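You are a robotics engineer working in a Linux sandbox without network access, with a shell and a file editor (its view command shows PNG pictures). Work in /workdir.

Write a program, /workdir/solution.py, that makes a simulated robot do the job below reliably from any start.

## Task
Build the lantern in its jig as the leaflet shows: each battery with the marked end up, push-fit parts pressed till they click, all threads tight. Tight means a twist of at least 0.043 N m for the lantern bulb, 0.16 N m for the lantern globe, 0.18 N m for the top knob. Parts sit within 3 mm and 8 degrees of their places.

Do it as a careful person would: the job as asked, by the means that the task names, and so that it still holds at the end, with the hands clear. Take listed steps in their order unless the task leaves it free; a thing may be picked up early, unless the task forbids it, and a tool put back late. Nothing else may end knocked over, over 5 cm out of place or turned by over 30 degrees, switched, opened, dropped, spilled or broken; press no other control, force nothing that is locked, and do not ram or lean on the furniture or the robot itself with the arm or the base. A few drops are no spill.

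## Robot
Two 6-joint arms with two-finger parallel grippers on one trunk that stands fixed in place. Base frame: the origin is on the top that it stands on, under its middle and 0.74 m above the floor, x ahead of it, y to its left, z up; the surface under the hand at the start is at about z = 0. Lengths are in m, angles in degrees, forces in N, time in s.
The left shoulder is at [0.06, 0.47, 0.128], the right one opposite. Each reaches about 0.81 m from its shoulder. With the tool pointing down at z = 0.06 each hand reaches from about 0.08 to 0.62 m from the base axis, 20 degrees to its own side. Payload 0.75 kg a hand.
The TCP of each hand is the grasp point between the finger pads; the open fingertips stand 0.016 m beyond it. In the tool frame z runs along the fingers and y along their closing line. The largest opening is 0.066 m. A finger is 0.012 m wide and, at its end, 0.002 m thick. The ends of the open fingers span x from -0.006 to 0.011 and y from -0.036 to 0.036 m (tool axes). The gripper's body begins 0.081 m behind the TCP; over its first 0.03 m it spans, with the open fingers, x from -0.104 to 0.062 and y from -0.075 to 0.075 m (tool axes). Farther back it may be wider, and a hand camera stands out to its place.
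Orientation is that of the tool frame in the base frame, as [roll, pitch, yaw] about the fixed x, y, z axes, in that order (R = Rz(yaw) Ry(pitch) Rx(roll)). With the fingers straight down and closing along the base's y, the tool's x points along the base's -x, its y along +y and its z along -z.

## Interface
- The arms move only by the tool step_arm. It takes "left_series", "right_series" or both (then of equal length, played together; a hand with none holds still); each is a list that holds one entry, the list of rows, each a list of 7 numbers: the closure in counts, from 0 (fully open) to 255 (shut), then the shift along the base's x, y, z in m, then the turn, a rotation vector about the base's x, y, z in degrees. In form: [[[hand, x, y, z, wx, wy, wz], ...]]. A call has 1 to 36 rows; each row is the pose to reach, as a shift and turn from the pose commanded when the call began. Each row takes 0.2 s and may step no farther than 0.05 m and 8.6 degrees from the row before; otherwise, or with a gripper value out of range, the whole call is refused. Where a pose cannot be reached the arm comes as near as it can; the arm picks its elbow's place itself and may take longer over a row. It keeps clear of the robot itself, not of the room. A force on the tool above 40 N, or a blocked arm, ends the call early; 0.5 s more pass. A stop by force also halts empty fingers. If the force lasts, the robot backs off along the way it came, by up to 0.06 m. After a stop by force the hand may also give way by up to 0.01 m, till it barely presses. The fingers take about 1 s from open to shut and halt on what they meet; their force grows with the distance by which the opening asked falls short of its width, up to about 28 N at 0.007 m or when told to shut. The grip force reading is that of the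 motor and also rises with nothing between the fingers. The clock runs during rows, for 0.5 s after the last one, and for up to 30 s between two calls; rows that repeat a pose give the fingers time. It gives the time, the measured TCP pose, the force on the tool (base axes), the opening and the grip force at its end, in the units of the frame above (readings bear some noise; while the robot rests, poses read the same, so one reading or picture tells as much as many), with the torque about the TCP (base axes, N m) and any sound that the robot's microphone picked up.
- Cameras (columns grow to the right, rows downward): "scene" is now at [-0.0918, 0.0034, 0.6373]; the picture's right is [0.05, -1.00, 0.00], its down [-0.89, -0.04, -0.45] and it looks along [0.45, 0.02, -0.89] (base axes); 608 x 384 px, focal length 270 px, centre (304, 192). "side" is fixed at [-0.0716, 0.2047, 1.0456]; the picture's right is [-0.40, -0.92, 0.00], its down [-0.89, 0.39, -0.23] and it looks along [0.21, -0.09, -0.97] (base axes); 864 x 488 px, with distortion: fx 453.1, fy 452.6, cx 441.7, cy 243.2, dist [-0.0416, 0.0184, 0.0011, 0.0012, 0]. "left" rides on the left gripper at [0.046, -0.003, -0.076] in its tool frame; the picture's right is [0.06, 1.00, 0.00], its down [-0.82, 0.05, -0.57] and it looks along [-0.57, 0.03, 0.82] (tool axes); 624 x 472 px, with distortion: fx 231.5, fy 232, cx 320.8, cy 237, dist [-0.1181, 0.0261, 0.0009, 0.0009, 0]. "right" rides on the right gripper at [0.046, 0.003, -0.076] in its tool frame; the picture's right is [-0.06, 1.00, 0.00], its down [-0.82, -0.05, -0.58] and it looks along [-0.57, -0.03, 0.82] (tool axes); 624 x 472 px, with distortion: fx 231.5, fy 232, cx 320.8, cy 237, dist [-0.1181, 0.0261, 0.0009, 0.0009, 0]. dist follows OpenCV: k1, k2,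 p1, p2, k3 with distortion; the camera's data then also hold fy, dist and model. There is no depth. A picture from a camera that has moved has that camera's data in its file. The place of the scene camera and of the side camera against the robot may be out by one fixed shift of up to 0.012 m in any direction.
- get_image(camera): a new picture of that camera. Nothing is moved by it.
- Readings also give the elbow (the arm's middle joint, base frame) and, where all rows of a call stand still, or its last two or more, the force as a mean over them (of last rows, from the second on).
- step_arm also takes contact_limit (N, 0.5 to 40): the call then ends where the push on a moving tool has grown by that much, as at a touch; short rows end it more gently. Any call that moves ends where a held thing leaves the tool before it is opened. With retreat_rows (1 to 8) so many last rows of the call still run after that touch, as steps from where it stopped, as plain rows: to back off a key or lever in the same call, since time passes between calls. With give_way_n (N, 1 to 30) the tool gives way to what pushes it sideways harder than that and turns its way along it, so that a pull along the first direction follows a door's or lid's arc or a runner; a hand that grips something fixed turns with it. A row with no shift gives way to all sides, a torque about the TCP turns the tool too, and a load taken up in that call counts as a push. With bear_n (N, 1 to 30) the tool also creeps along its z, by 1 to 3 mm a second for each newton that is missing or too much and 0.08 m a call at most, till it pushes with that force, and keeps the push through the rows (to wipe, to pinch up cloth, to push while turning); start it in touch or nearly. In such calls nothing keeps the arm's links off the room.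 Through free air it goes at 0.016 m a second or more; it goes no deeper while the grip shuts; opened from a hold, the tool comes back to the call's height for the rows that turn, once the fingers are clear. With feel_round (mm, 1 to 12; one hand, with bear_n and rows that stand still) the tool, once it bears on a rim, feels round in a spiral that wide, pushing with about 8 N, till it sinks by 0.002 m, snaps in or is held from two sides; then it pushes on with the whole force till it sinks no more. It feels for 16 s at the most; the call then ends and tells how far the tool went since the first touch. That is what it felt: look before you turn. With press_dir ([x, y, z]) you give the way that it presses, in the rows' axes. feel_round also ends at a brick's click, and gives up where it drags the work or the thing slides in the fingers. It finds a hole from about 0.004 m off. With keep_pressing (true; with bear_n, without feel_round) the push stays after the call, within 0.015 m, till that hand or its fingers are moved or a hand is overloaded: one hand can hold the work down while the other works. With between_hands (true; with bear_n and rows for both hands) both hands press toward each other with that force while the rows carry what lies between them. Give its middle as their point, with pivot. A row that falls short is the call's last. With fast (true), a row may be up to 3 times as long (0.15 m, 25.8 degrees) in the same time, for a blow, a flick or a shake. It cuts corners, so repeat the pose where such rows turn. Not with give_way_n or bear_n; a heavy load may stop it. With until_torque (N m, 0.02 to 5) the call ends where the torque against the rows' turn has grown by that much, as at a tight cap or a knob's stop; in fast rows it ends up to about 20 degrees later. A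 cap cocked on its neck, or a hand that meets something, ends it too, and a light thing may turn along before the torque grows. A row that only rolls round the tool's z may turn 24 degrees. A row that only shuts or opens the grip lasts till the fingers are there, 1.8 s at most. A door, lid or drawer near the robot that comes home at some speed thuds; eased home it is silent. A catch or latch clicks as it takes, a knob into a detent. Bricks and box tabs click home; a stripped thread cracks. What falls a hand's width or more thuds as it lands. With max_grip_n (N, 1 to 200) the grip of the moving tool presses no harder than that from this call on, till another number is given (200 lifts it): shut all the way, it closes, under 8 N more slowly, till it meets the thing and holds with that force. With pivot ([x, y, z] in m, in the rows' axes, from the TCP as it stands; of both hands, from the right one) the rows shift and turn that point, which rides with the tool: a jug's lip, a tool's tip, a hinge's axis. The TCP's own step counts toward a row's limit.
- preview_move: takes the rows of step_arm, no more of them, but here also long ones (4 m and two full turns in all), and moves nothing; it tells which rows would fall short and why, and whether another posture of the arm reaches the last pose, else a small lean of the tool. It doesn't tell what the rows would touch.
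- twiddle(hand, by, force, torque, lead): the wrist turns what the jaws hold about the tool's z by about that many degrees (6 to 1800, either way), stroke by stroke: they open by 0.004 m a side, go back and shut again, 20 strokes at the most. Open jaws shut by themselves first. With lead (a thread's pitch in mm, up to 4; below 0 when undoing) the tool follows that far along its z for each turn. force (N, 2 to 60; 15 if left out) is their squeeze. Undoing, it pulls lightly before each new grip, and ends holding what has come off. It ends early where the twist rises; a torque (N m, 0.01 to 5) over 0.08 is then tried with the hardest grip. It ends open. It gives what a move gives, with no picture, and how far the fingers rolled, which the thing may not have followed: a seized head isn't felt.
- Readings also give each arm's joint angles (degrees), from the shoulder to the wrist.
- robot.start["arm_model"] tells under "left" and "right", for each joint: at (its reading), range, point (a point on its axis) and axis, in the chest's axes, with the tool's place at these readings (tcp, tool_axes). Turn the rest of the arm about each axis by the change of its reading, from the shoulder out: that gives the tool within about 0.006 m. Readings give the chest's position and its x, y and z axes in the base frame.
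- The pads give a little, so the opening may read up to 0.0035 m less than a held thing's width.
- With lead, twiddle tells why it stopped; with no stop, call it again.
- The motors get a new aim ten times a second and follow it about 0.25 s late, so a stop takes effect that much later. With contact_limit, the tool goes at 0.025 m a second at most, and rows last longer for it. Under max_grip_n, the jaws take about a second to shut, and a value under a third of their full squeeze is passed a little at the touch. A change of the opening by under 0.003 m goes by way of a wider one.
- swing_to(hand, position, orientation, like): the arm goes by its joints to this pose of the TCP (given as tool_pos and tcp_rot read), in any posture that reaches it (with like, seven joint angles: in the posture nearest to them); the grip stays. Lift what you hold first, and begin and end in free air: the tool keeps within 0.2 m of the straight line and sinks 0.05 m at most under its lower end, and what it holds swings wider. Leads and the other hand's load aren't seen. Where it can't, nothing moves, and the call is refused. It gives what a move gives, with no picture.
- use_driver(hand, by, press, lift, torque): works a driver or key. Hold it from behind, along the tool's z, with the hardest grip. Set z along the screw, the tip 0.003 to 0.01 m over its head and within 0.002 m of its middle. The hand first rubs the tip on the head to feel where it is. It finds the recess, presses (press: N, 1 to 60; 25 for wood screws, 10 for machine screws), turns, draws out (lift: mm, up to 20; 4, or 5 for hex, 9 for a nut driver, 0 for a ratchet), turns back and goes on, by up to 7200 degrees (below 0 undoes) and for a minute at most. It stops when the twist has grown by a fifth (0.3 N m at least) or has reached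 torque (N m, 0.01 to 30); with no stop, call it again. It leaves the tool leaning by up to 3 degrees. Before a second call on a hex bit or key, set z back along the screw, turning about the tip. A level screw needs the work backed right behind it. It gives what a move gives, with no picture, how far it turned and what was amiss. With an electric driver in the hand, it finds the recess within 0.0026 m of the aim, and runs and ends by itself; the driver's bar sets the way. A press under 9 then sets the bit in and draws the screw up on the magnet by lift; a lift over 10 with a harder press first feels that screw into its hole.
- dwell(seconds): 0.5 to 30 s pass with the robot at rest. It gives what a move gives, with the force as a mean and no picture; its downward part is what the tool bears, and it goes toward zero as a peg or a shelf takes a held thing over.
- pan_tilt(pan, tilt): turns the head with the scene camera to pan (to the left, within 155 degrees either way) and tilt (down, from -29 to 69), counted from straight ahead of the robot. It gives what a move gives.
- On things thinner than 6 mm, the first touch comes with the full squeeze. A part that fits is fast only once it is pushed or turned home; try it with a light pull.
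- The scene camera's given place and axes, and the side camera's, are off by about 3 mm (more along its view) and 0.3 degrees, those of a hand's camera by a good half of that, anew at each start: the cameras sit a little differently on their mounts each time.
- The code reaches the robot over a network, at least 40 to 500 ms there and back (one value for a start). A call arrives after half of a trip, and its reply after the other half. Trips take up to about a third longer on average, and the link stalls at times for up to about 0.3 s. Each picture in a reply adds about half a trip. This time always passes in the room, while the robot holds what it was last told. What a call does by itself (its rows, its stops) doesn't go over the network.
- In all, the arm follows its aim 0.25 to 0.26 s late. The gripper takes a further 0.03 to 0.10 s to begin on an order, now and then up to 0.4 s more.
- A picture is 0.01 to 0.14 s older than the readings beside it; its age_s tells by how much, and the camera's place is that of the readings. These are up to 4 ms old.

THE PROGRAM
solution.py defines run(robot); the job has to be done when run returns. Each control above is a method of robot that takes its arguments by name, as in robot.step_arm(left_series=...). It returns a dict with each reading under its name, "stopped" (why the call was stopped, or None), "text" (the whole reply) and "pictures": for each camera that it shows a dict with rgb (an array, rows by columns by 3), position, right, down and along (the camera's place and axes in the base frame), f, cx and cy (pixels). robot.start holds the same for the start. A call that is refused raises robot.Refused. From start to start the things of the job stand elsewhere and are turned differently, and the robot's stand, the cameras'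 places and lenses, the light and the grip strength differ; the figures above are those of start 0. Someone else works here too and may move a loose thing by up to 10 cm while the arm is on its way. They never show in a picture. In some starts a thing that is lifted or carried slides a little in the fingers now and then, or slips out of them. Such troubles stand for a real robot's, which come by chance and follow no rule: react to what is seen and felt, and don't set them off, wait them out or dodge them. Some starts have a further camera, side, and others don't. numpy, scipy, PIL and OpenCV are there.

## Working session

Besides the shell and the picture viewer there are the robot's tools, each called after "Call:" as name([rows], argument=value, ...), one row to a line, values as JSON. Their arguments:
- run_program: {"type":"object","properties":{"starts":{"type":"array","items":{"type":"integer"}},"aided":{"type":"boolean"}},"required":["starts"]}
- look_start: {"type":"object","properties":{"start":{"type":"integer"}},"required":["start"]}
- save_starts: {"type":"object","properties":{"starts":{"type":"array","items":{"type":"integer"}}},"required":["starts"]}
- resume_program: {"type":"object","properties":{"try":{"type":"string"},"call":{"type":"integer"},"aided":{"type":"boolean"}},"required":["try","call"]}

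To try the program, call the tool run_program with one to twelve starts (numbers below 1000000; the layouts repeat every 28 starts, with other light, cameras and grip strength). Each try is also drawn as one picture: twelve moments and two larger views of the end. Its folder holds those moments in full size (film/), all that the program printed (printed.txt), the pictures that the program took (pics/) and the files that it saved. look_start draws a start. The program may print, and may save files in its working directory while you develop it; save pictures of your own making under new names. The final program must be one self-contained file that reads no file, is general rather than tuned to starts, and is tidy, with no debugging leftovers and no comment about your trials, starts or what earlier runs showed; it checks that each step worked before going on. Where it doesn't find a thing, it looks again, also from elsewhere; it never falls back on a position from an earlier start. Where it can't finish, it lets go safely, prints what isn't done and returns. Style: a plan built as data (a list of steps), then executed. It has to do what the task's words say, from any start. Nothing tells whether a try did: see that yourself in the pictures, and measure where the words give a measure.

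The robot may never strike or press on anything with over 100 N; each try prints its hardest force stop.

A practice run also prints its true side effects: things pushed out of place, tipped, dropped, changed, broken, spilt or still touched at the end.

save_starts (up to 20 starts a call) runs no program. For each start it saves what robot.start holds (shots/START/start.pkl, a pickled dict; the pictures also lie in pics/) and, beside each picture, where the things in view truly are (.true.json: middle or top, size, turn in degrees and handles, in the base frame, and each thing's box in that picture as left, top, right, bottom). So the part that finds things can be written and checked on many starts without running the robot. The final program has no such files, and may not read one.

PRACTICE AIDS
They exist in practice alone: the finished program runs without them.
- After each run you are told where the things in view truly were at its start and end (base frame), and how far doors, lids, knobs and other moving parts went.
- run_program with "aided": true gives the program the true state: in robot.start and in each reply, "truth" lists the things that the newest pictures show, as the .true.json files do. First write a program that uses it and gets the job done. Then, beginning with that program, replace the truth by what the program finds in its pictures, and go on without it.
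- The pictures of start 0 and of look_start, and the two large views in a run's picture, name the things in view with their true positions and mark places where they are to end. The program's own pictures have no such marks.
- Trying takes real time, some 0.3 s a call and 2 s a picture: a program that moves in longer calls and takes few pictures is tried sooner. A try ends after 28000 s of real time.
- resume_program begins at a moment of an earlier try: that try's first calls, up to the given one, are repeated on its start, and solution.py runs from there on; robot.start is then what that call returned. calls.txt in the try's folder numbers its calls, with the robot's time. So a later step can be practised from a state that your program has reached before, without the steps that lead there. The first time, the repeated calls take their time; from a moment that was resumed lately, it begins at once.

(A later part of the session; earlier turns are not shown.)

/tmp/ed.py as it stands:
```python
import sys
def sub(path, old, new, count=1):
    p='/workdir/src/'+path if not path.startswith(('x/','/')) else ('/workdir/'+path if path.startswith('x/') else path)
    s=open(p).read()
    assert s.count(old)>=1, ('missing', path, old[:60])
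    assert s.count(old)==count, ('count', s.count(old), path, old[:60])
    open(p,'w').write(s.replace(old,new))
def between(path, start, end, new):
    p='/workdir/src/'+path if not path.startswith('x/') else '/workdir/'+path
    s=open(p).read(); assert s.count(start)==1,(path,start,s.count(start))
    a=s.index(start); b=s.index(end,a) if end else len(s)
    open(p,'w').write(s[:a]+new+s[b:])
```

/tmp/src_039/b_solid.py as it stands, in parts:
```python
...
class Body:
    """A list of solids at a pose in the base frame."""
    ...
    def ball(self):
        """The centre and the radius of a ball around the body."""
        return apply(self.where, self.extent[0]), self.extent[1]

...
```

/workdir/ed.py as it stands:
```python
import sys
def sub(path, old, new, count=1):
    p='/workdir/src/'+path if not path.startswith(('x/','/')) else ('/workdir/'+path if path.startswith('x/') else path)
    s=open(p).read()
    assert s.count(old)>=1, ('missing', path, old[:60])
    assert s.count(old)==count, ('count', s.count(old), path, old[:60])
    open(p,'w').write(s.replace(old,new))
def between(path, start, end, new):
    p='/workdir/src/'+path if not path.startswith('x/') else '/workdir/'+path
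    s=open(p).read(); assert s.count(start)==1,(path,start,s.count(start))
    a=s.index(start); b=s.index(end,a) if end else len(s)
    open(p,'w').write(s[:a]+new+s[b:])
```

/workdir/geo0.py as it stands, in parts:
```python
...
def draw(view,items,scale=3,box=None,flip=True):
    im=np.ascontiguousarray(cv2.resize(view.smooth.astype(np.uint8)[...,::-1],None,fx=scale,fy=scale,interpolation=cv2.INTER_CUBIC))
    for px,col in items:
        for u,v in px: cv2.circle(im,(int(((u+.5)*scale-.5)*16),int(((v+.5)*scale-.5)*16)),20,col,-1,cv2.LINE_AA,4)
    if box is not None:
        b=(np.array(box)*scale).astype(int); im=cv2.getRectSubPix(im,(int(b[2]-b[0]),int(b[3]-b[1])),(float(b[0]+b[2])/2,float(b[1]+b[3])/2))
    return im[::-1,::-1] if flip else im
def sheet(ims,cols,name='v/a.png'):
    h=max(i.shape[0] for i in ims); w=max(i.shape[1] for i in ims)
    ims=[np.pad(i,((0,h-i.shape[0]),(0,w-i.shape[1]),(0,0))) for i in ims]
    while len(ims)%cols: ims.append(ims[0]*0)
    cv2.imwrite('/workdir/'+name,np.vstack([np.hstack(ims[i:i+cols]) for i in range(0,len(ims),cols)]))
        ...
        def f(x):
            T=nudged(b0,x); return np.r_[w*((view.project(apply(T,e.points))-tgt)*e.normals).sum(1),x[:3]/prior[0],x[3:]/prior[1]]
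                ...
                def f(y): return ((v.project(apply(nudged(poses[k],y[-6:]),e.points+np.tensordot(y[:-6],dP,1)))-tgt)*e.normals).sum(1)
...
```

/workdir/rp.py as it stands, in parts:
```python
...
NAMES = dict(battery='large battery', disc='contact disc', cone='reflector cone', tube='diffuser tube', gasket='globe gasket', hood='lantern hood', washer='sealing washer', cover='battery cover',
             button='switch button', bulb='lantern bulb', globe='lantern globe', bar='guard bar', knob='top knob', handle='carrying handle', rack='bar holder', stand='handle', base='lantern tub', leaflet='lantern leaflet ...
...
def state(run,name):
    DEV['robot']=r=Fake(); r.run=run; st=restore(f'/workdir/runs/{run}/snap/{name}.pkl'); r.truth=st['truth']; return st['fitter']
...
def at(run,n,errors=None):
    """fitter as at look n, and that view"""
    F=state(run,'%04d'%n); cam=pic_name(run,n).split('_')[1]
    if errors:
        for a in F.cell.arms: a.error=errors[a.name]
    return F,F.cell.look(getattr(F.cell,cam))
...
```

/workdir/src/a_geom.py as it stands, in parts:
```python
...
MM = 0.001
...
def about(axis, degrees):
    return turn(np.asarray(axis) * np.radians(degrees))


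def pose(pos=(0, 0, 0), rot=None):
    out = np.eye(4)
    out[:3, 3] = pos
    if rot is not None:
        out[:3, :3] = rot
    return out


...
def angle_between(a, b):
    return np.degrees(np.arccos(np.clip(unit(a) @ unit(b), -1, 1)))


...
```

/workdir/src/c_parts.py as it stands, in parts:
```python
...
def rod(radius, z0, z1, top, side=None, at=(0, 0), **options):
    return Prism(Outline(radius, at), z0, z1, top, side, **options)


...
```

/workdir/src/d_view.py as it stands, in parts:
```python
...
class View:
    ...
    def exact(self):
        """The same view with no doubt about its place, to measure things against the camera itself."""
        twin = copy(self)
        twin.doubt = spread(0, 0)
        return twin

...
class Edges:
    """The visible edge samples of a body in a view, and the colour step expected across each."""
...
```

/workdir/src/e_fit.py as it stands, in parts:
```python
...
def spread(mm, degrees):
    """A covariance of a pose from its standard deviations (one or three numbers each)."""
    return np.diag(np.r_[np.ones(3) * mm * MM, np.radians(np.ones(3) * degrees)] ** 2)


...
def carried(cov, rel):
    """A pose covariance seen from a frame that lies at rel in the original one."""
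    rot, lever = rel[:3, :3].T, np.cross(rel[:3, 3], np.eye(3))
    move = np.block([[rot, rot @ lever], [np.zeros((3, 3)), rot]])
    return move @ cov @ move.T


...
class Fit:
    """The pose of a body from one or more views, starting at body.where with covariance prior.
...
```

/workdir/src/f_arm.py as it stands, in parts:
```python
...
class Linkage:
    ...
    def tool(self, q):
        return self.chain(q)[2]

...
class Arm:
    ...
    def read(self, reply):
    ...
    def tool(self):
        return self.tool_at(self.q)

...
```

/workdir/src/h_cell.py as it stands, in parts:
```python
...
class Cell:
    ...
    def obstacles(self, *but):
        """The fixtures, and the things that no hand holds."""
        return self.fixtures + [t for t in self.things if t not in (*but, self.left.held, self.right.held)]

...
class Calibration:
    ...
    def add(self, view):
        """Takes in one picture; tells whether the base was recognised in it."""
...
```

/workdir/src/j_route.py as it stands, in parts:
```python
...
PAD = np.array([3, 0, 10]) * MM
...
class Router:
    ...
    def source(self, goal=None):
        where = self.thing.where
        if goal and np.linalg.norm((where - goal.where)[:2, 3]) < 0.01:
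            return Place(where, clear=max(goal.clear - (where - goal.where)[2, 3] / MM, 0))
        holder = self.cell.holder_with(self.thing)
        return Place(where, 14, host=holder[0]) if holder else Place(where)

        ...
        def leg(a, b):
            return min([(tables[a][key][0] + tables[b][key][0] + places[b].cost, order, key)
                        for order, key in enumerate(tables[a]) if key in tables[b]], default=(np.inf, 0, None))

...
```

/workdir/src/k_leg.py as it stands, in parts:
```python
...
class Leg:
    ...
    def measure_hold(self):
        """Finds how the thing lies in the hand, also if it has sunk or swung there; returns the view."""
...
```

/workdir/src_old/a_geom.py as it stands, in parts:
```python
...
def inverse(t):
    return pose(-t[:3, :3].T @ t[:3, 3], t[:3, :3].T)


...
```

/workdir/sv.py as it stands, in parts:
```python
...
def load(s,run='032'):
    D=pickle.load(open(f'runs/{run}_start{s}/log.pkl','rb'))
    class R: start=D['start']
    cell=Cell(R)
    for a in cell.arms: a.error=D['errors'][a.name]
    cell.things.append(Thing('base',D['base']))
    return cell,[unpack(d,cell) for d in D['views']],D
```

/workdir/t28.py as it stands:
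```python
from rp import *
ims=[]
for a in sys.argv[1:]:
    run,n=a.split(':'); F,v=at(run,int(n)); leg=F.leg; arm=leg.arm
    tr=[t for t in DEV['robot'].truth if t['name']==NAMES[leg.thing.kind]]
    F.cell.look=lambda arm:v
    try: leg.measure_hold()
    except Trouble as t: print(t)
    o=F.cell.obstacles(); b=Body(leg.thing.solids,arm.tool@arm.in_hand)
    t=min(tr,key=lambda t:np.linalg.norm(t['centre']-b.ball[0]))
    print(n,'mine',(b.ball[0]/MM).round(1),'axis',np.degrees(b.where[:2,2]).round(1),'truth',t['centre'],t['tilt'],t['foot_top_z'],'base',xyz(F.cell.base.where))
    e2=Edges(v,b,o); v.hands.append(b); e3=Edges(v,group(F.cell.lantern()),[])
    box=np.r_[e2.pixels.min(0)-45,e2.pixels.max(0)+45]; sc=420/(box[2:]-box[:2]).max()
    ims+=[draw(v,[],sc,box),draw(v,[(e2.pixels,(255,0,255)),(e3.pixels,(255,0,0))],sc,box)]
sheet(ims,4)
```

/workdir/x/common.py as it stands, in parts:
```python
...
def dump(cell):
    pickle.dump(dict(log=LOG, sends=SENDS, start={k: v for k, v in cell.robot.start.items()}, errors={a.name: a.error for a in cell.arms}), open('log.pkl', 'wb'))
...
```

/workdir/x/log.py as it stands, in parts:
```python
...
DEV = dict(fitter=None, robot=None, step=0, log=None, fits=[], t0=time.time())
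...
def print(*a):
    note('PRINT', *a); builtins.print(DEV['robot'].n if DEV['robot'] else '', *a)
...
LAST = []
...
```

```bash
cd /workdir && cat > t32.py <<'E'
"""hold benchmark: tilt as measured against the truth; usage t32.py out runs..."""
from rp import *
import pickle as pk
kinds=os.environ.get('K'); res=[]
for run in sys.argv[2:]:
    log=open(f'/workdir/runs/{run}/log.txt').read().split('\n')
    ns=[int(l.split()[0]) for l in log if len(l.split())>1 and l.split()[1]=='hold']
    prev=None
    for n in ns:
        F=state(run,'%04d'%n); leg=F.leg
        if kinds and leg.thing.kind not in kinds.split(','): continue
        F,v=at(run,n); leg=F.leg; arm=leg.arm; truth=DEV['robot'].truth or []
        if prev and prev[0]==leg.grasp.source.where.tobytes()+bytes([leg.grasp.number]): leg.anchor,arm.in_hand=prev[1:]
        F.cell.look=lambda arm:v; DEV['log']=open('/dev/null','w'); LAST.clear(); bad=0
        try: leg.measure_hold()
        except Trouble as t: bad=1
        prev=leg.grasp.source.where.tobytes()+bytes([leg.grasp.number]),leg.anchor,arm.in_hand
        b=Body(leg.thing.solids,arm.tool@arm.in_hand)
        tr=[t for t in truth if t['name']==NAMES[leg.thing.kind] and np.linalg.norm(t['centre']-b.ball[0])<.03]
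        if not tr: continue
        res.append(dict(run=run,n=n,kind=leg.thing.kind,lean=leg.grasp.hold.lean,mine=angle_between(b.where[:3,2],Z),true=tr[0]['tilt'],off=(b.ball[0]-tr[0]['centre'])/MM,agree=[f.agreement for f in LAST],bad=bad))
pk.dump(res,open(sys.argv[1],'wb'))
E
cat > t33.py <<'E'
import pickle,sys,numpy as np,collections
R=sum([pickle.load(open(f,'rb')) for f in sys.argv[1:]],[])
fold=lambda a:min(a,180-a)
for k in dict.fromkeys(r['kind'] for r in R):
    rr=[r for r in R if r['kind']==k]; e=np.array([abs(fold(r['mine'])-fold(r['true'])) for r in rr])
    print('%-8s n%3d mean %.1f >3:%d >5:%d bad %d'%(k,len(rr),e.mean(),(e>3).sum(),(e>5).sum(),sum(r['bad'] for r in rr)),' '.join('%s:%d(%.0f/%d)'%(r['run'][1:].replace('_start','_'),r['n'],fold(r['mine']),fold(r['true'])) for r,x in zip(rr,e) if x>4)[:330])
E
cp src/c_parts.py /tmp/c_old.py
(timeout 570 python3 t32.py /tmp/h1.pkl 041_start22 041_start23 041_start25 041_start26 040_start16 &  timeout 570 python3 t32.py /tmp/h2.pkl 041_start27 041_start1 041_start3 041_start4 040_start17 040_start20; wait); python3 t33.py /tmp/h1.pkl /tmp/h2.pkl
```

```text
battery  n188 mean 3.0 >3:41 >5:28 bad 0 41_23:177(81/90) 41_23:180(2/10) 41_25:107(5/9) 41_25:115(3/11) 41_25:123(3/12) 41_25:132(1/14) 41_25:144(2/16) 41_25:238(4/0) 40_16:141(3/9) 40_16:147(1/11) 40_16:155(1/12) 40_16:164(3/21) 40_16:173(1/25) 40_16:184(2/21) 40_16:195(1/17) 40_16:199(1/18) 41_27:112(7/13) 41_27:126(2/7) 41_27:133(4/9) 41_4:115(5/10) 41_4:121(2/12) 
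disc     n 22 mean 0.4 >3:0 >5:0 bad 0 
cover    n 36 mean 0.3 >3:0 >5:0 bad 0 
cone     n 31 mean 0.5 >3:0 >5:0 bad 0 
button   n 32 mean 0.7 >3:1 >5:0 bad 0 41_27:373(4/0)
bulb     n 36 mean 1.7 >3:1 >5:0 bad 0 
tube     n 36 mean 0.7 >3:0 >5:0 bad 0 
gasket   n 36 mean 0.6 >3:0 >5:0 bad 0 
globe    n 47 mean 0.4 >3:0 >5:0 bad 0 
bar      n 44 mean 0.7 >3:0 >5:0 bad 0 
hood     n 20 mean 0.4 >3:0 >5:0 bad 0 
washer   n 20 mean 1.2 >3:0 >5:0 bad 0 
```

```bash
cd /workdir && cat > t34.py <<'E'
from rp import *
import pickle as pk
R=[r for f in ('/tmp/h1.pkl','/tmp/h2.pkl') for r in pk.load(open(f,'rb')) if r['kind']=='battery']
seen=set(); ims=[]
for r in R:
    key=(r['lean'],round(r['true']/45))
    if key in seen: continue
    seen.add(key)
    F,v=at(r['run'],r['n']); leg=F.leg; b=Body(leg.thing.solids,leg.arm.tool@leg.arm.in_hand)
    e=Edges(v,b,[]); box=np.r_[e.pixels.min(0)-25,e.pixels.max(0)+25]; sc=290/(box[2:]-box[:2]).max()
    im=np.ascontiguousarray(draw(v,[],sc,box)); cv2.putText(im,'%s:%d l%d t%d'%(r['run'][1:],r['n'],r['lean'],r['true']),(2,14),0,.45,(0,255,255)); ims.append(im)
sheet(ims[:20],5)
E
python3 t34.py; sed -n 1,40p src/b_solid.py
```

```text
# ---------------------------------------------------------------- shapes

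# The last three stand for polished metal, which may show any colour.
COLOURS = {
    'table': (165, 205, 170), 'yellow': (225, 175, 35), 'ochre': (170, 125, 20), 'well': (95, 65, 12),
    'black': (58, 58, 56), 'pit': (22, 22, 22), 'white': (228, 230, 215), 'chalk': (170, 175, 160),
    'steel': (170, 175, 168), 'red': (175, 45, 40), 'blue': (40, 90, 170), 'orange': (180, 75, 45),
    'green': (40, 100, 55), 'gold': (225, 220, 130), 'cream': (228, 222, 150), 'slate': (85, 95, 100),
    'finger': (40, 40, 36), 'glass': (140, 165, 145), 'mirror': (190, 190, 185), 'any': (150, 170, 150),
    'gloom': (90, 100, 90)}
COLOUR_ID = {name: i for i, name in enumerate(COLOURS)}
PALETTE = np.array(list(COLOURS.values()), float)


def disc_span(origin, rays, at, radius):
    """Where rays enter and leave an endless upright cylinder."""
    off = origin[:2] - at
    a = np.maximum(rays[:, 0] ** 2 + rays[:, 1] ** 2, 1e-12)
    b = rays[:, :2] @ off / a
    square = b * b - (off @ off - radius * radius) / a
    half = np.sqrt(np.maximum(square, 0))
    return np.where(square > 0, -b - half, np.inf), np.where(square > 0, -b + half, -np.inf)


def slab_span(origin, rays, axis, low, high):
    speed = np.where(np.abs(rays[:, axis]) < 1e-12, 1e-12, rays[:, axis])
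    a, b = (low - origin[axis]) / speed, (high - origin[axis]) / speed
    return np.minimum(a, b), np.maximum(a, b)


def box_span(origin, rays, at, half):
    x0, x1 = slab_span(origin, rays, 0, at[0] - half[0], at[0] + half[0])
    y0, y1 = slab_span(origin, rays, 1, at[1] - half[1], at[1] + half[1])
    return np.maximum(x0, y0), np.minimum(x1, y1)


def line(a, b, count):
    steps = (np.arange(count)[:, None] + 0.5) / count
    return a + (b - a) * steps, np.tile(unit(b - a), (count, 1))
```

View /workdir/v/a.png

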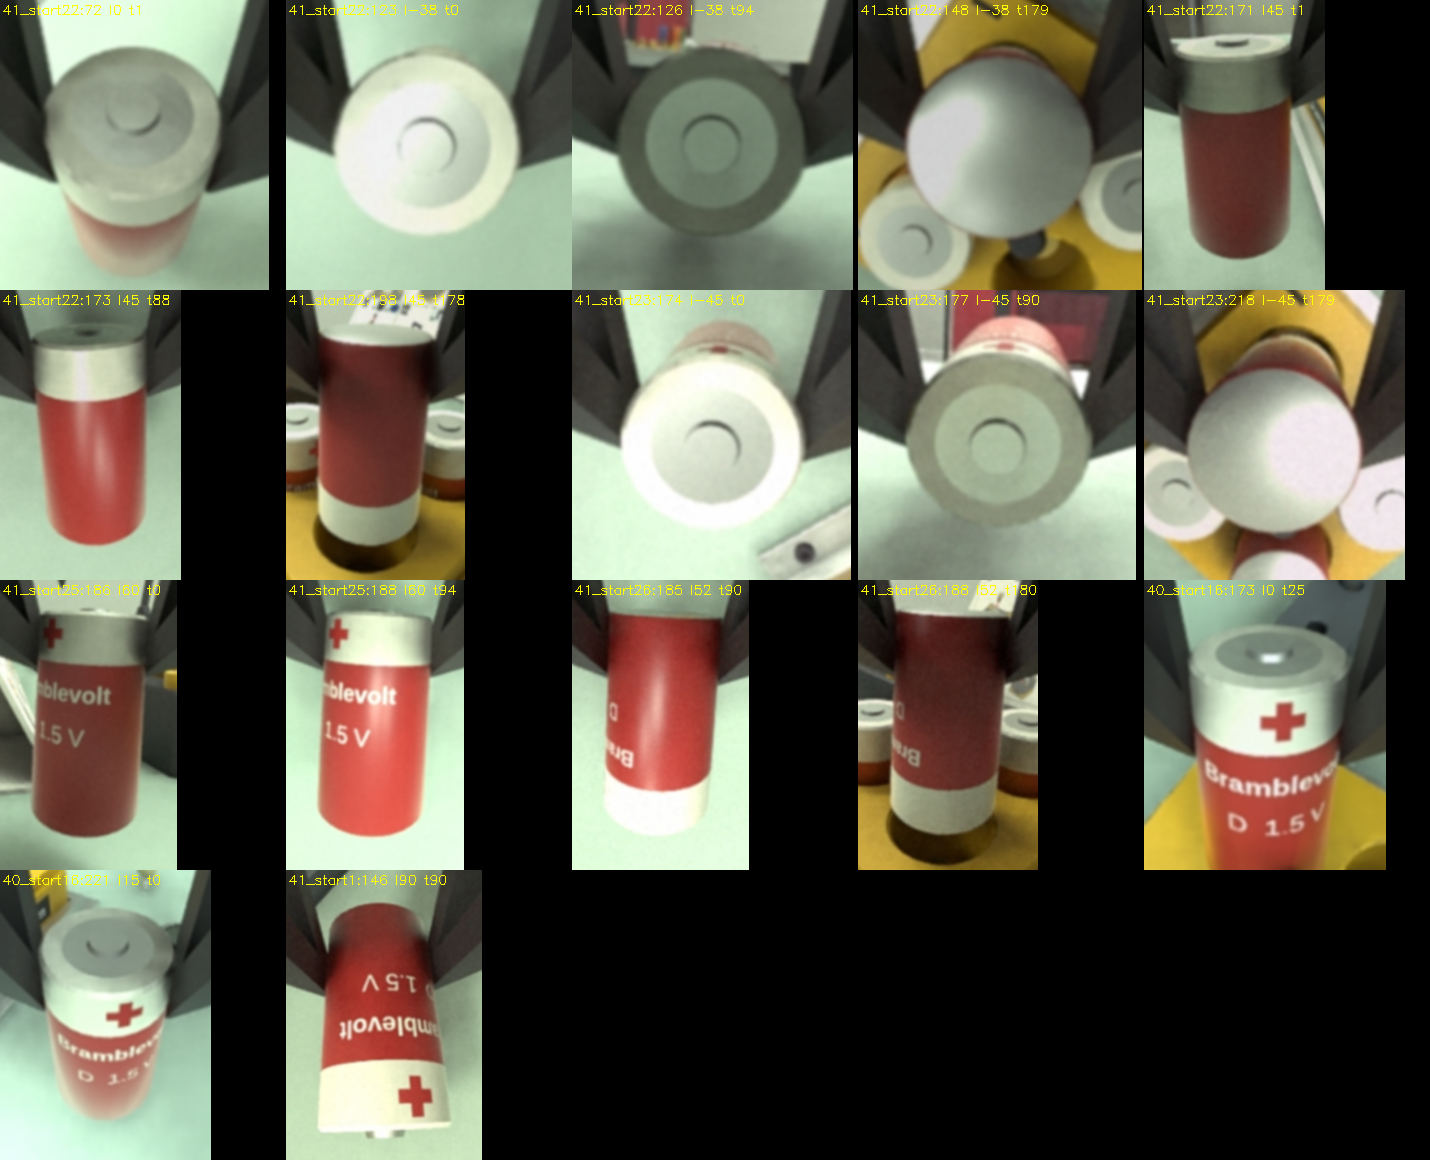

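```bash
cd /workdir && python3 - <<'E'
from ed import *
between('c_parts.py',"    'battery': [rod(16, 0, 1","    'disc': [",'''    'battery': [rod(16, 0, 0.2, 'mirror', edges=''), rod(16.4, 0.2, 45.7, 'red'), rod(16.4, 45.7, 59.6, 'white', edges='tf'),
                rod(4.7, 59.6, 61.4, 'white', edges='')],
''')
E
cat >> t33.py <<'E'
rr=[r for r in R if r['kind']=='battery']
for l in sorted({r['lean'] for r in rr}):
    x=[r for r in rr if r['lean']==l]; e=np.array([abs(fold(r['mine'])-fold(r['true'])) for r in x]); print(l,len(x),'mean %.1f >3:%d'%(e.mean(),(e>3).sum()),end=' | ')
E
cat > hb.sh <<'E'
export K=battery
(timeout 570 python3 t32.py /tmp/h1.pkl 041_start22 041_start23 041_start25 041_start26 040_start16 040_start4 040_start14 &  timeout 570 python3 t32.py /tmp/h2.pkl 041_start27 041_start1 041_start3 041_start4 040_start17 040_start20 041_start24; wait); python3 t33.py /tmp/h1.pkl /tmp/h2.pkl
E
sed -i "s/    prev=None/    prev=None; ns=[n for n in ns if n<330 or not kinds=='battery']/" t32.py; time bash hb.sh
```

```text
battery  n249 mean 3.3 >3:61 >5:52 bad 2 41_23:177(81/90) 41_23:180(1/10) 41_25:107(4/9) 41_25:115(2/11) 41_25:123(4/12) 41_25:132(1/14) 41_25:144(2/16) 41_25:153(3/18) 41_25:160(13/4) 40_16:147(1/11) 40_16:155(1/12) 40_16:164(3/21) 40_16:173(1/25) 40_16:184(2/21) 40_16:195(1/17) 40_16:199(1/18) 40_4:116(8/14) 40_4:122(1/10) 40_4:132(2/16) 40_4:140(1/19) 40_4:147(1/22)
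-45 22 mean 4.0 >3:5 | -38 39 mean 1.4 >3:4 | -15 2 mean 1.9 >3:0 | 0 116 mean 5.0 >3:47 | 15 18 mean 3.4 >3:5 | 45 38 mean 0.5 >3:0 | 52 6 mean 0.5 >3:0 | 60 4 mean 0.7 >3:0 | 90 4 mean 0.3 >3:0 | 
real	0m33.039s
user	0m39.769s
sys	0m1.052s
```

```bash
cd /workdir && cat > t35.py <<'E'
import re,glob,numpy as np,collections,sys
S=collections.defaultdict(list)
for f in sorted(glob.glob('/workdir/runs/0[34][0189]_start*/log.txt')):
    run=f.split('/')[3]; first=False
    for l in open(f):
        m=re.match(r' *(\d+) +(.*)',l)
        if not m: continue
        n,t=int(m[1]),m[2]
        if t.startswith('LEG'): w=t.split(); kind,lean,first,seat=w[1],int(w[6]),True,'SEAT' in t
        if t.startswith('WAY OUT ('): first=False
        if t.startswith('hold'): hold=t
        if t.startswith('lower') and first and seat:
            first=False; ok=t.split()[1]=='True'
            S[kind,lean if kind=='battery' else '',run[:3]>='040' if kind=='battery' else ''].append(ok)
            if kind=='battery' and not ok: print(run[1:],n,lean,re.sub(' +',' ',hold)[:52],re.sub(' +',' ',t)[11:70])
for k in sorted(S,key=str): print(k,'%d/%d'%(sum(S[k]),len(S[k])),end='; ')
E
python3 t35.py
```

```text
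38_start1 215 -38 hold [ 0.4 -0.1 0.7] [-3. 0.3 -2.6] a0.79/68 a0.81/7  [ 1.6 0.4 35.4] lags 0.7:4N 5.5:12N 7.7:18N 
38_start7 158 45 hold [-0.2 -0.8 -0.2] [-0.2 -1.5 0.2] a0.79/68 a0.60  [ 0.6 -0.6 33.7] lags 0.9:5N 5.7:10N 8.0:12N 
39_start13 234 -38 hold [-0.2 -0.3 -1. ] [ 0.2 -2.8 0.2] a0.86/70 w 31.  [ 0.4 0.3 33.8] lags 0.8:2N 5.2:6N 7.2:16N 
39_start9 261 -38 hold [-1.1 1.3 0.1] [-2.1 -1. -1.6] a0.84/71 a0.84/7  [ 0.8 -0.4 33.8] lags 0.4:5N 4.9:13N 7.0:17N 
40_start14 107 0 hold [ 0.4 -0.5 3.1] [-1.1 -1.9 -0. ] a0.79/57 a0.82  [ 3.1 -2.4 32.4] lags -0.9:8N 3.8:10N 5.6:12N 7.2:16N 
40_start14 224 -38 hold [-0.1 -1.2 -0.6] [ 1.4 -1.6 1. ] a0.85/80 w 32.  [-0.2 0.5 32.5] lags -0.5:1N 13.0:20N 
40_start16 139 0 hold [-1.1 -0.3 0.3] [-1.9 -2.7 -0. ] a0.83/59 a0.75  [ 2.7 -2.7 33.1] lags 2.4:4N 3.7:12N 5.7:15N 7.9:16N 
40_start17 109 0 hold [-0.5 0.2 0.2] [-0.8 -2.9 -0.2] a0.81/63 a0.84/  [ 4.8 -3.3 30.6] lags 1.1:8N 5.0:13N 6.0:15N 7.6:12N 
40_start20 102 0 hold [0.4 0.3 0.4] [1.8 2.7 0. ] a0.82/52 a0.83/53 a  [ 0.5 -0.2 34.2] lags 0.8:6N 5.0:16N 7.2:18N 
40_start4 114 0 hold [-0.4 -0.4 1.8] [-1.4 -3.4 -0. ] a0.84/56 a0.84  [ 5.4 -4.7 30.2] lags -0.4:10N 11.1:18N 
41_start24 106 0 hold [-0.3 0.6 1.2] [-1.1 -2.6 -0. ] a0.84/62 a0.75/  [ 3.1 -2.2 33. ] lags 0.4:10N 4.3:13N 6.3:16N 
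41_start24 192 15 hold [-1.1 0.4 0.7] [-1.5 -1.8 0.4] a0.72/47 a0.62/4  [ 1. -1. 34.7] lags 0.3:3N 5.3:7N 7.5:11N 
41_start25 105 0 hold [-1.1 -0. 0.8] [-1.1 -2.1 0.3] a0.71/55 a0.75/5  [ 3.4 -2.3 32.9] lags -0.3:11N 4.1:11N 6.0:12N 8.1:13N 
41_start27 110 0 hold [-0.6 0.4 0.8] [-1.1 -3.6 -0.1] a0.78/58 a0.79/  [ 4.5 -4.1 32.4] lags 0.7:10N 14.2:19N 
41_start4 107 0 hold [-1.2 -0.2 1.8] [-2.1 -3.2 0.3] a0.77/59 a0.78/  [ 2.8 -2.6 33. ] lags 1.3:12N 5.5:15N 7.8:16N 
('bar', '', '') 92/116; ('battery', -15, True) 1/1; ('battery', -38, False) 4/7; ('battery', -38, True) 5/6; ('battery', -45, True) 6/6; ('battery', 0, False) 29/29; ('battery', 0, True) 27/36; ('battery', 15, False) 5/5; ('battery', 15, True) 4/5; ('battery', 45, False) 8/9; ('battery', 45, True) 22/22; ('battery', 52, False) 2/2; ('battery', 52, True) 3/3; ('bulb', '', '') 28/28; ('button', '', '') 26/28; ('cone', '', '') 30/30; ('cover', '', '') 28/48; ('disc', '', '') 31/31; ('gasket', '', '') 25/27; ('globe', '', '') 27/27; ('handle', '', '') 13/17; ('hood', '', '') 20/20; ('knob', '', '') 18/18; ('tube', '', '') 24/28; ('washer', '', '') 18/19; 
```

```bash
cd /workdir && cat > t36.py <<'E'
from rp import *
DEV['log']=open('/dev/null','w')
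for a in sys.argv[1:]:
    run,n=a.split(':'); F,v=at(run,int(n)); leg=F.leg; arm=leg.arm; truth=DEV['robot'].truth
    exp=arm.tool@leg.grasp.hold.in_hand; o=F.cell.obstacles(); P=arm.tool@pose(PAD)
    t=min([t for t in truth if t['name']==NAMES[leg.thing.kind]],key=lambda t:np.linalg.norm(t['centre']-exp[:3,3]-Z*.03))
    out=[]
    for ang in (-16,-8,0,8,16,24):
        w=P@pose(rot=about(Y,ang))@inverse(P)@exp
        f=Fit(Body(leg.thing.solids,w),[v.exact()],carried(spread((2,1,2),(.6,3,.6)),inverse(P)@w),o)
        out.append('%d>%.0f a%.2f/%d'%(ang,angle_between(f.where[:3,2],Z),f.agreement,f.count))
    print(a[1:],'lean',leg.grasp.hold.lean,'true',t['tilt'],'|',' '.join(out))
E
python3 t36.py 041_start24:{74,94,98,108,115,123,132,187,200,214} 041_start25:{107,115,123,132} 040_start16:{141,147,164,173} 041_start23:{174,177,180} 041_start27:{112,126,133}
```

```text
41_start24:74 lean 0 true 0 | -16>17 a0.92/66 -8>7 a0.78/70 0>0 a0.86/72 8>4 a0.88/65 16>6 a0.61/65 24>14 a0.36/60
41_start24:94 lean 0 true 0 | -16>16 a0.77/62 -8>9 a0.71/72 0>0 a0.81/70 8>0 a0.83/70 16>0 a0.83/69 24>23 a0.11/61
41_start24:98 lean 0 true 0 | -16>16 a0.89/64 -8>9 a0.77/72 0>0 a0.75/71 8>3 a0.73/65 16>8 a0.53/61 24>21 a0.25/58
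41_start24:108 lean 0 true 8 | -16>15 a0.89/62 -8>5 a0.62/70 0>2 a0.71/72 8>8 a0.67/58 16>10 a0.59/62 24>23 a0.32/57
41_start24:115 lean 0 true 9 | -16>15 a0.81/64 -8>7 a0.61/70 0>0 a0.66/69 8>8 a0.77/57 16>9 a0.72/57 24>12 a0.68/57
41_start24:123 lean 0 true 9 | -16>17 a0.81/66 -8>8 a0.48/70 0>1 a0.68/61 8>6 a0.78/58 16>9 a0.71/55 24>14 a0.57/58
41_start24:132 lean 0 true 13 | -16>18 a0.62/61 -8>9 a0.42/69 0>1 a0.53/64 8>6 a0.70/57 16>13 a0.75/58 24>14 a0.70/56
41_start24:187 lean 15 true 0 | -16>14 a0.45/64 -8>7 a0.62/58 0>0 a0.66/56 8>4 a0.66/56 16>4 a0.69/55 24>20 a0.16/58
41_start24:200 lean 15 true 8 | -16>17 a0.38/66 -8>7 a0.46/67 0>4 a0.71/56 8>8 a0.75/55 16>9 a0.70/55 24>16 a0.34/59
41_start24:214 lean 15 true 11 | -16>21 a0.31/64 -8>10 a0.40/68 0>4 a0.60/60 8>3 a0.55/58 16>12 a0.81/55 24>12 a0.81/55
41_start25:107 lean 0 true 9 | -16>17 a0.87/64 -8>3 a0.60/68 0>4 a0.73/67 8>9 a0.73/67 16>11 a0.69/67 24>15 a0.53/64
41_start25:115 lean 0 true 11 | -16>18 a0.12/70 -8>5 a0.48/71 0>2 a0.55/65 8>9 a0.63/60 16>11 a0.69/64 24>14 a0.53/59
41_start25:123 lean 0 true 12 | -16>19 a0.26/69 -8>6 a0.35/71 0>1 a0.52/65 8>8 a0.62/55 16>12 a0.66/55 24>13 a0.62/57
41_start25:132 lean 0 true 14 | -16>18 a0.27/69 -8>6 a0.39/71 0>1 a0.48/68 8>9 a0.56/58 16>14 a0.56/60 24>16 a0.50/60
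40_start16:141 lean 0 true 9 | -16>12 a0.67/70 -8>6 a0.58/71 0>6 a0.69/63 8>10 a0.76/66 16>12 a0.75/65 24>16 a0.50/58
40_start16:147 lean 0 true 11 | -16>18 a0.75/69 -8>7 a0.40/73 0>1 a0.49/68 8>10 a0.68/63 16>12 a0.75/62 24>13 a0.74/63
40_start16:164 lean 0 true 21 | -16>20 a0.49/26 -8>11 a0.38/72 0>2 a0.45/70 8>5 a0.45/70 16>16 a0.72/65 24>21 a0.91/59
40_start16:173 lean 0 true 25 | -16>22 a0.69/63 -8>12 a0.35/72 0>3 a0.40/70 8>7 a0.51/70 16>12 a0.49/69 24>17 a0.50/65
41_start23:174 lean -45 true 0 | -16>2 a0.64/74 -8>1 a0.62/76 0>2 a0.61/75 8>9 a0.80/66 16>17 a0.73/28 24>22 a0.20/26
41_start23:177 lean -45 true 90 | -16>106 a0.30/72 -8>100 a0.35/70 0>95 a0.31/77 8>81 a0.71/65 16>75 a0.34/26 24>66 a0.36/24
41_start23:180 lean -45 true 10 | -16>14 a0.42/77 -8>11 a0.55/76 0>11 a0.54/76 8>5 a0.74/28 16>8 a0.73/26 24>14 a0.47/26
41_start27:112 lean 0 true 13 | -16>16 a0.90/60 -8>3 a0.54/67 0>7 a0.72/58 8>13 a0.88/53 16>13 a0.83/55 24>16 a0.66/54
41_start27:126 lean 0 true 7 | -16>25 a0.07/71 -8>10 a0.34/60 0>4 a0.53/62 8>2 a0.59/55 16>7 a0.56/55 24>9 a0.53/56
41_start27:133 lean 0 true 9 | -16>27 a0.12/71 -8>11 a0.31/68 0>5 a0.46/60 8>1 a0.44/56 16>4 a0.58/57 24>11 a0.66/55
```

```bash
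cd /workdir && python3 - <<'E'
from ed import *
sub('c_parts.py',"                rod(4.7, 59.6, 61.4, 'white', edges='')],","                rod(11.5, 59.6, 59.7, 'mirror', edges='t'), rod(4.7, 59.7, 61.4, 'mirror', edges='')],")
E
sed -i "s/out.append('%d>%.0f a%.2f\/%d'%(ang,angle_between(f.where\[:3,2\],Z),f.agreement,f.count))/out.append('%.0f a%.2f\/%d L%.2f |'%(angle_between(f.where[:3,2],Z),f.agreement,f.count,likeness(Body(leg.thing.solids,f.where),[v],o)[0]))/" t36.py
python3 t36.py 041_start24:{74,94,98,108,115,123,132,187,200,214} 041_start25:{107,115,123,132} 040_start16:{141,147,164,173} 041_start23:{174,177,180} 041_start27:{112,126,133}; python3 t28.py 041_start24:{94,108} 041_start25:123 041_start23:177 >/dev/null
```

```text
41_start24:74 lean 0 true 0 | 17 a0.70/98 L0.79 | 7 a0.67/104 L0.83 | 0 a0.75/104 L0.82 | 4 a0.85/97 L0.79 | 4 a0.87/96 L0.78 | 21 a0.25/92 L0.54 |
41_start24:94 lean 0 true 0 | 17 a0.57/94 L0.55 | 8 a0.57/104 L0.51 | 0 a0.74/103 L0.41 | 1 a0.72/103 L0.40 | 2 a0.66/97 L0.40 | 23 a0.21/92 L0.28 |
41_start24:98 lean 0 true 0 | 16 a0.68/96 L0.53 | 8 a0.63/104 L0.58 | 0 a0.66/104 L0.51 | 3 a0.76/97 L0.49 | 6 a0.63/94 L0.46 | 23 a0.26/94 L0.32 |
41_start24:108 lean 0 true 8 | 14 a0.69/100 L0.48 | 5 a0.48/102 L0.58 | 2 a0.63/104 L0.63 | 10 a0.66/90 L0.57 | 11 a0.75/91 L0.56 | 25 a0.29/88 L0.43 |
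41_start24:115 lean 0 true 9 | 15 a0.61/99 L0.34 | 9 a0.44/102 L0.55 | 1 a0.53/101 L0.64 | 10 a0.72/89 L0.60 | 11 a0.75/88 L0.59 | 12 a0.75/90 L0.58 |
41_start24:123 lean 0 true 9 | 16 a0.56/95 L0.32 | 8 a0.37/102 L0.56 | 0 a0.55/99 L0.65 | 9 a0.71/87 L0.63 | 10 a0.70/87 L0.62 | 12 a0.73/87 L0.61 |
41_start24:132 lean 0 true 13 | 22 a0.28/58 L0.32 | 10 a0.31/101 L0.53 | 1 a0.48/96 L0.66 | 3 a0.57/90 L0.67 | 14 a0.70/89 L0.67 | 15 a0.70/89 L0.65 |
41_start24:187 lean 15 true 0 | 14 a0.40/96 L0.59 | 10 a0.49/91 L0.59 | 1 a0.64/88 L0.52 | 4 a0.67/88 L0.50 | 4 a0.66/88 L0.50 | 21 a0.19/91 L0.37 |
41_start24:200 lean 15 true 8 | 16 a0.31/99 L0.44 | 7 a0.33/95 L0.59 | 1 a0.53/87 L0.68 | 9 a0.61/87 L0.67 | 9 a0.63/87 L0.66 | 11 a0.46/89 L0.64 |
41_start24:214 lean 15 true 11 | 21 a0.21/96 L0.49 | 11 a0.28/97 L0.59 | 3 a0.40/92 L0.63 | 2 a0.47/90 L0.70 | 8 a0.59/89 L0.69 | 12 a0.72/87 L0.73 |
41_start25:107 lean 0 true 9 | 11 a0.40/101 L0.54 | 3 a0.52/102 L0.65 | 3 a0.62/97 L0.67 | 10 a0.69/99 L0.59 | 12 a0.74/99 L0.57 | 13 a0.62/97 L0.56 |
41_start25:115 lean 0 true 11 | 24 a0.26/60 L0.28 | 4 a0.48/103 L0.70 | 2 a0.56/97 L0.75 | 7 a0.55/98 L0.74 | 13 a0.63/97 L0.70 | 14 a0.65/97 L0.68 |
41_start25:123 lean 0 true 12 | 16 a0.32/102 L0.30 | 7 a0.27/104 L0.61 | 1 a0.40/95 L0.68 | 5 a0.48/92 L0.74 | 7 a0.44/94 L0.72 | 14 a0.61/89 L0.73 |
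41_start25:132 lean 0 true 14 | 18 a0.23/100 L0.28 | 7 a0.30/104 L0.60 | 3 a0.43/94 L0.71 | 6 a0.51/96 L0.74 | 10 a0.39/100 L0.66 | 16 a0.62/92 L0.72 |
40_start16:141 lean 0 true 9 | 12 a0.50/100 L0.35 | 5 a0.39/103 L0.56 | 3 a0.61/97 L0.61 | 12 a0.74/96 L0.56 | 12 a0.78/97 L0.56 | 13 a0.60/92 L0.55 |
40_start16:147 lean 0 true 11 | 17 a0.53/102 L0.28 | 9 a0.31/105 L0.43 | 2 a0.42/97 L0.56 | 6 a0.54/100 L0.56 | 13 a0.76/95 L0.60 | 13 a0.76/95 L0.60 |
40_start16:164 lean 0 true 21 | 21 a0.53/98 L0.26 | 13 a0.37/104 L0.38 | 1 a0.32/102 L0.56 | 7 a0.40/100 L0.60 | 15 a0.50/97 L0.64 | 18 a0.61/95 L0.69 |
40_start16:173 lean 0 true 25 | 22 a0.62/94 L0.21 | 12 a0.27/104 L0.37 | 2 a0.32/102 L0.56 | 7 a0.41/100 L0.60 | 12 a0.41/100 L0.61 | 19 a0.38/96 L0.65 |
41_start23:174 lean -45 true 0 | 2 a0.61/108 L0.50 | 2 a0.63/106 L0.50 | 1 a0.61/108 L0.50 | 8 a0.67/99 L0.58 | 17 a0.33/60 L0.55 | 23 a0.25/58 L0.52 |
41_start23:177 lean -45 true 90 | 106 a0.36/101 L0.37 | 95 a0.49/104 L0.33 | 94 a0.48/109 L0.30 | 81 a0.59/99 L0.31 | 73 a0.24/58 L0.37 | 65 a0.27/56 L0.41 |
41_start23:180 lean -45 true 10 | 11 a0.67/108 L0.56 | 11 a0.67/108 L0.57 | 11 a0.68/106 L0.57 | 5 a0.43/60 L0.67 | 10 a0.36/58 L0.64 | 15 a0.29/57 L0.61 |
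41_start27:112 lean 0 true 13 | 16 a0.60/94 L0.48 | 3 a0.51/99 L0.69 | 4 a0.54/97 L0.68 | 15 a0.77/85 L0.69 | 15 a0.77/85 L0.69 | 16 a0.77/85 L0.68 |
41_start27:126 lean 0 true 7 | 30 a0.24/57 L0.13 | 8 a0.32/93 L0.62 | 5 a0.44/94 L0.63 | 3 a0.44/88 L0.68 | 8 a0.63/85 L0.63 | 10 a0.61/87 L0.61 |
41_start27:133 lean 0 true 9 | 30 a0.24/57 L0.12 | 10 a0.21/100 L0.53 | 3 a0.41/90 L0.63 | 1 a0.48/88 L0.70 | 1 a0.46/88 L0.70 | 11 a0.64/88 L0.64 |
```

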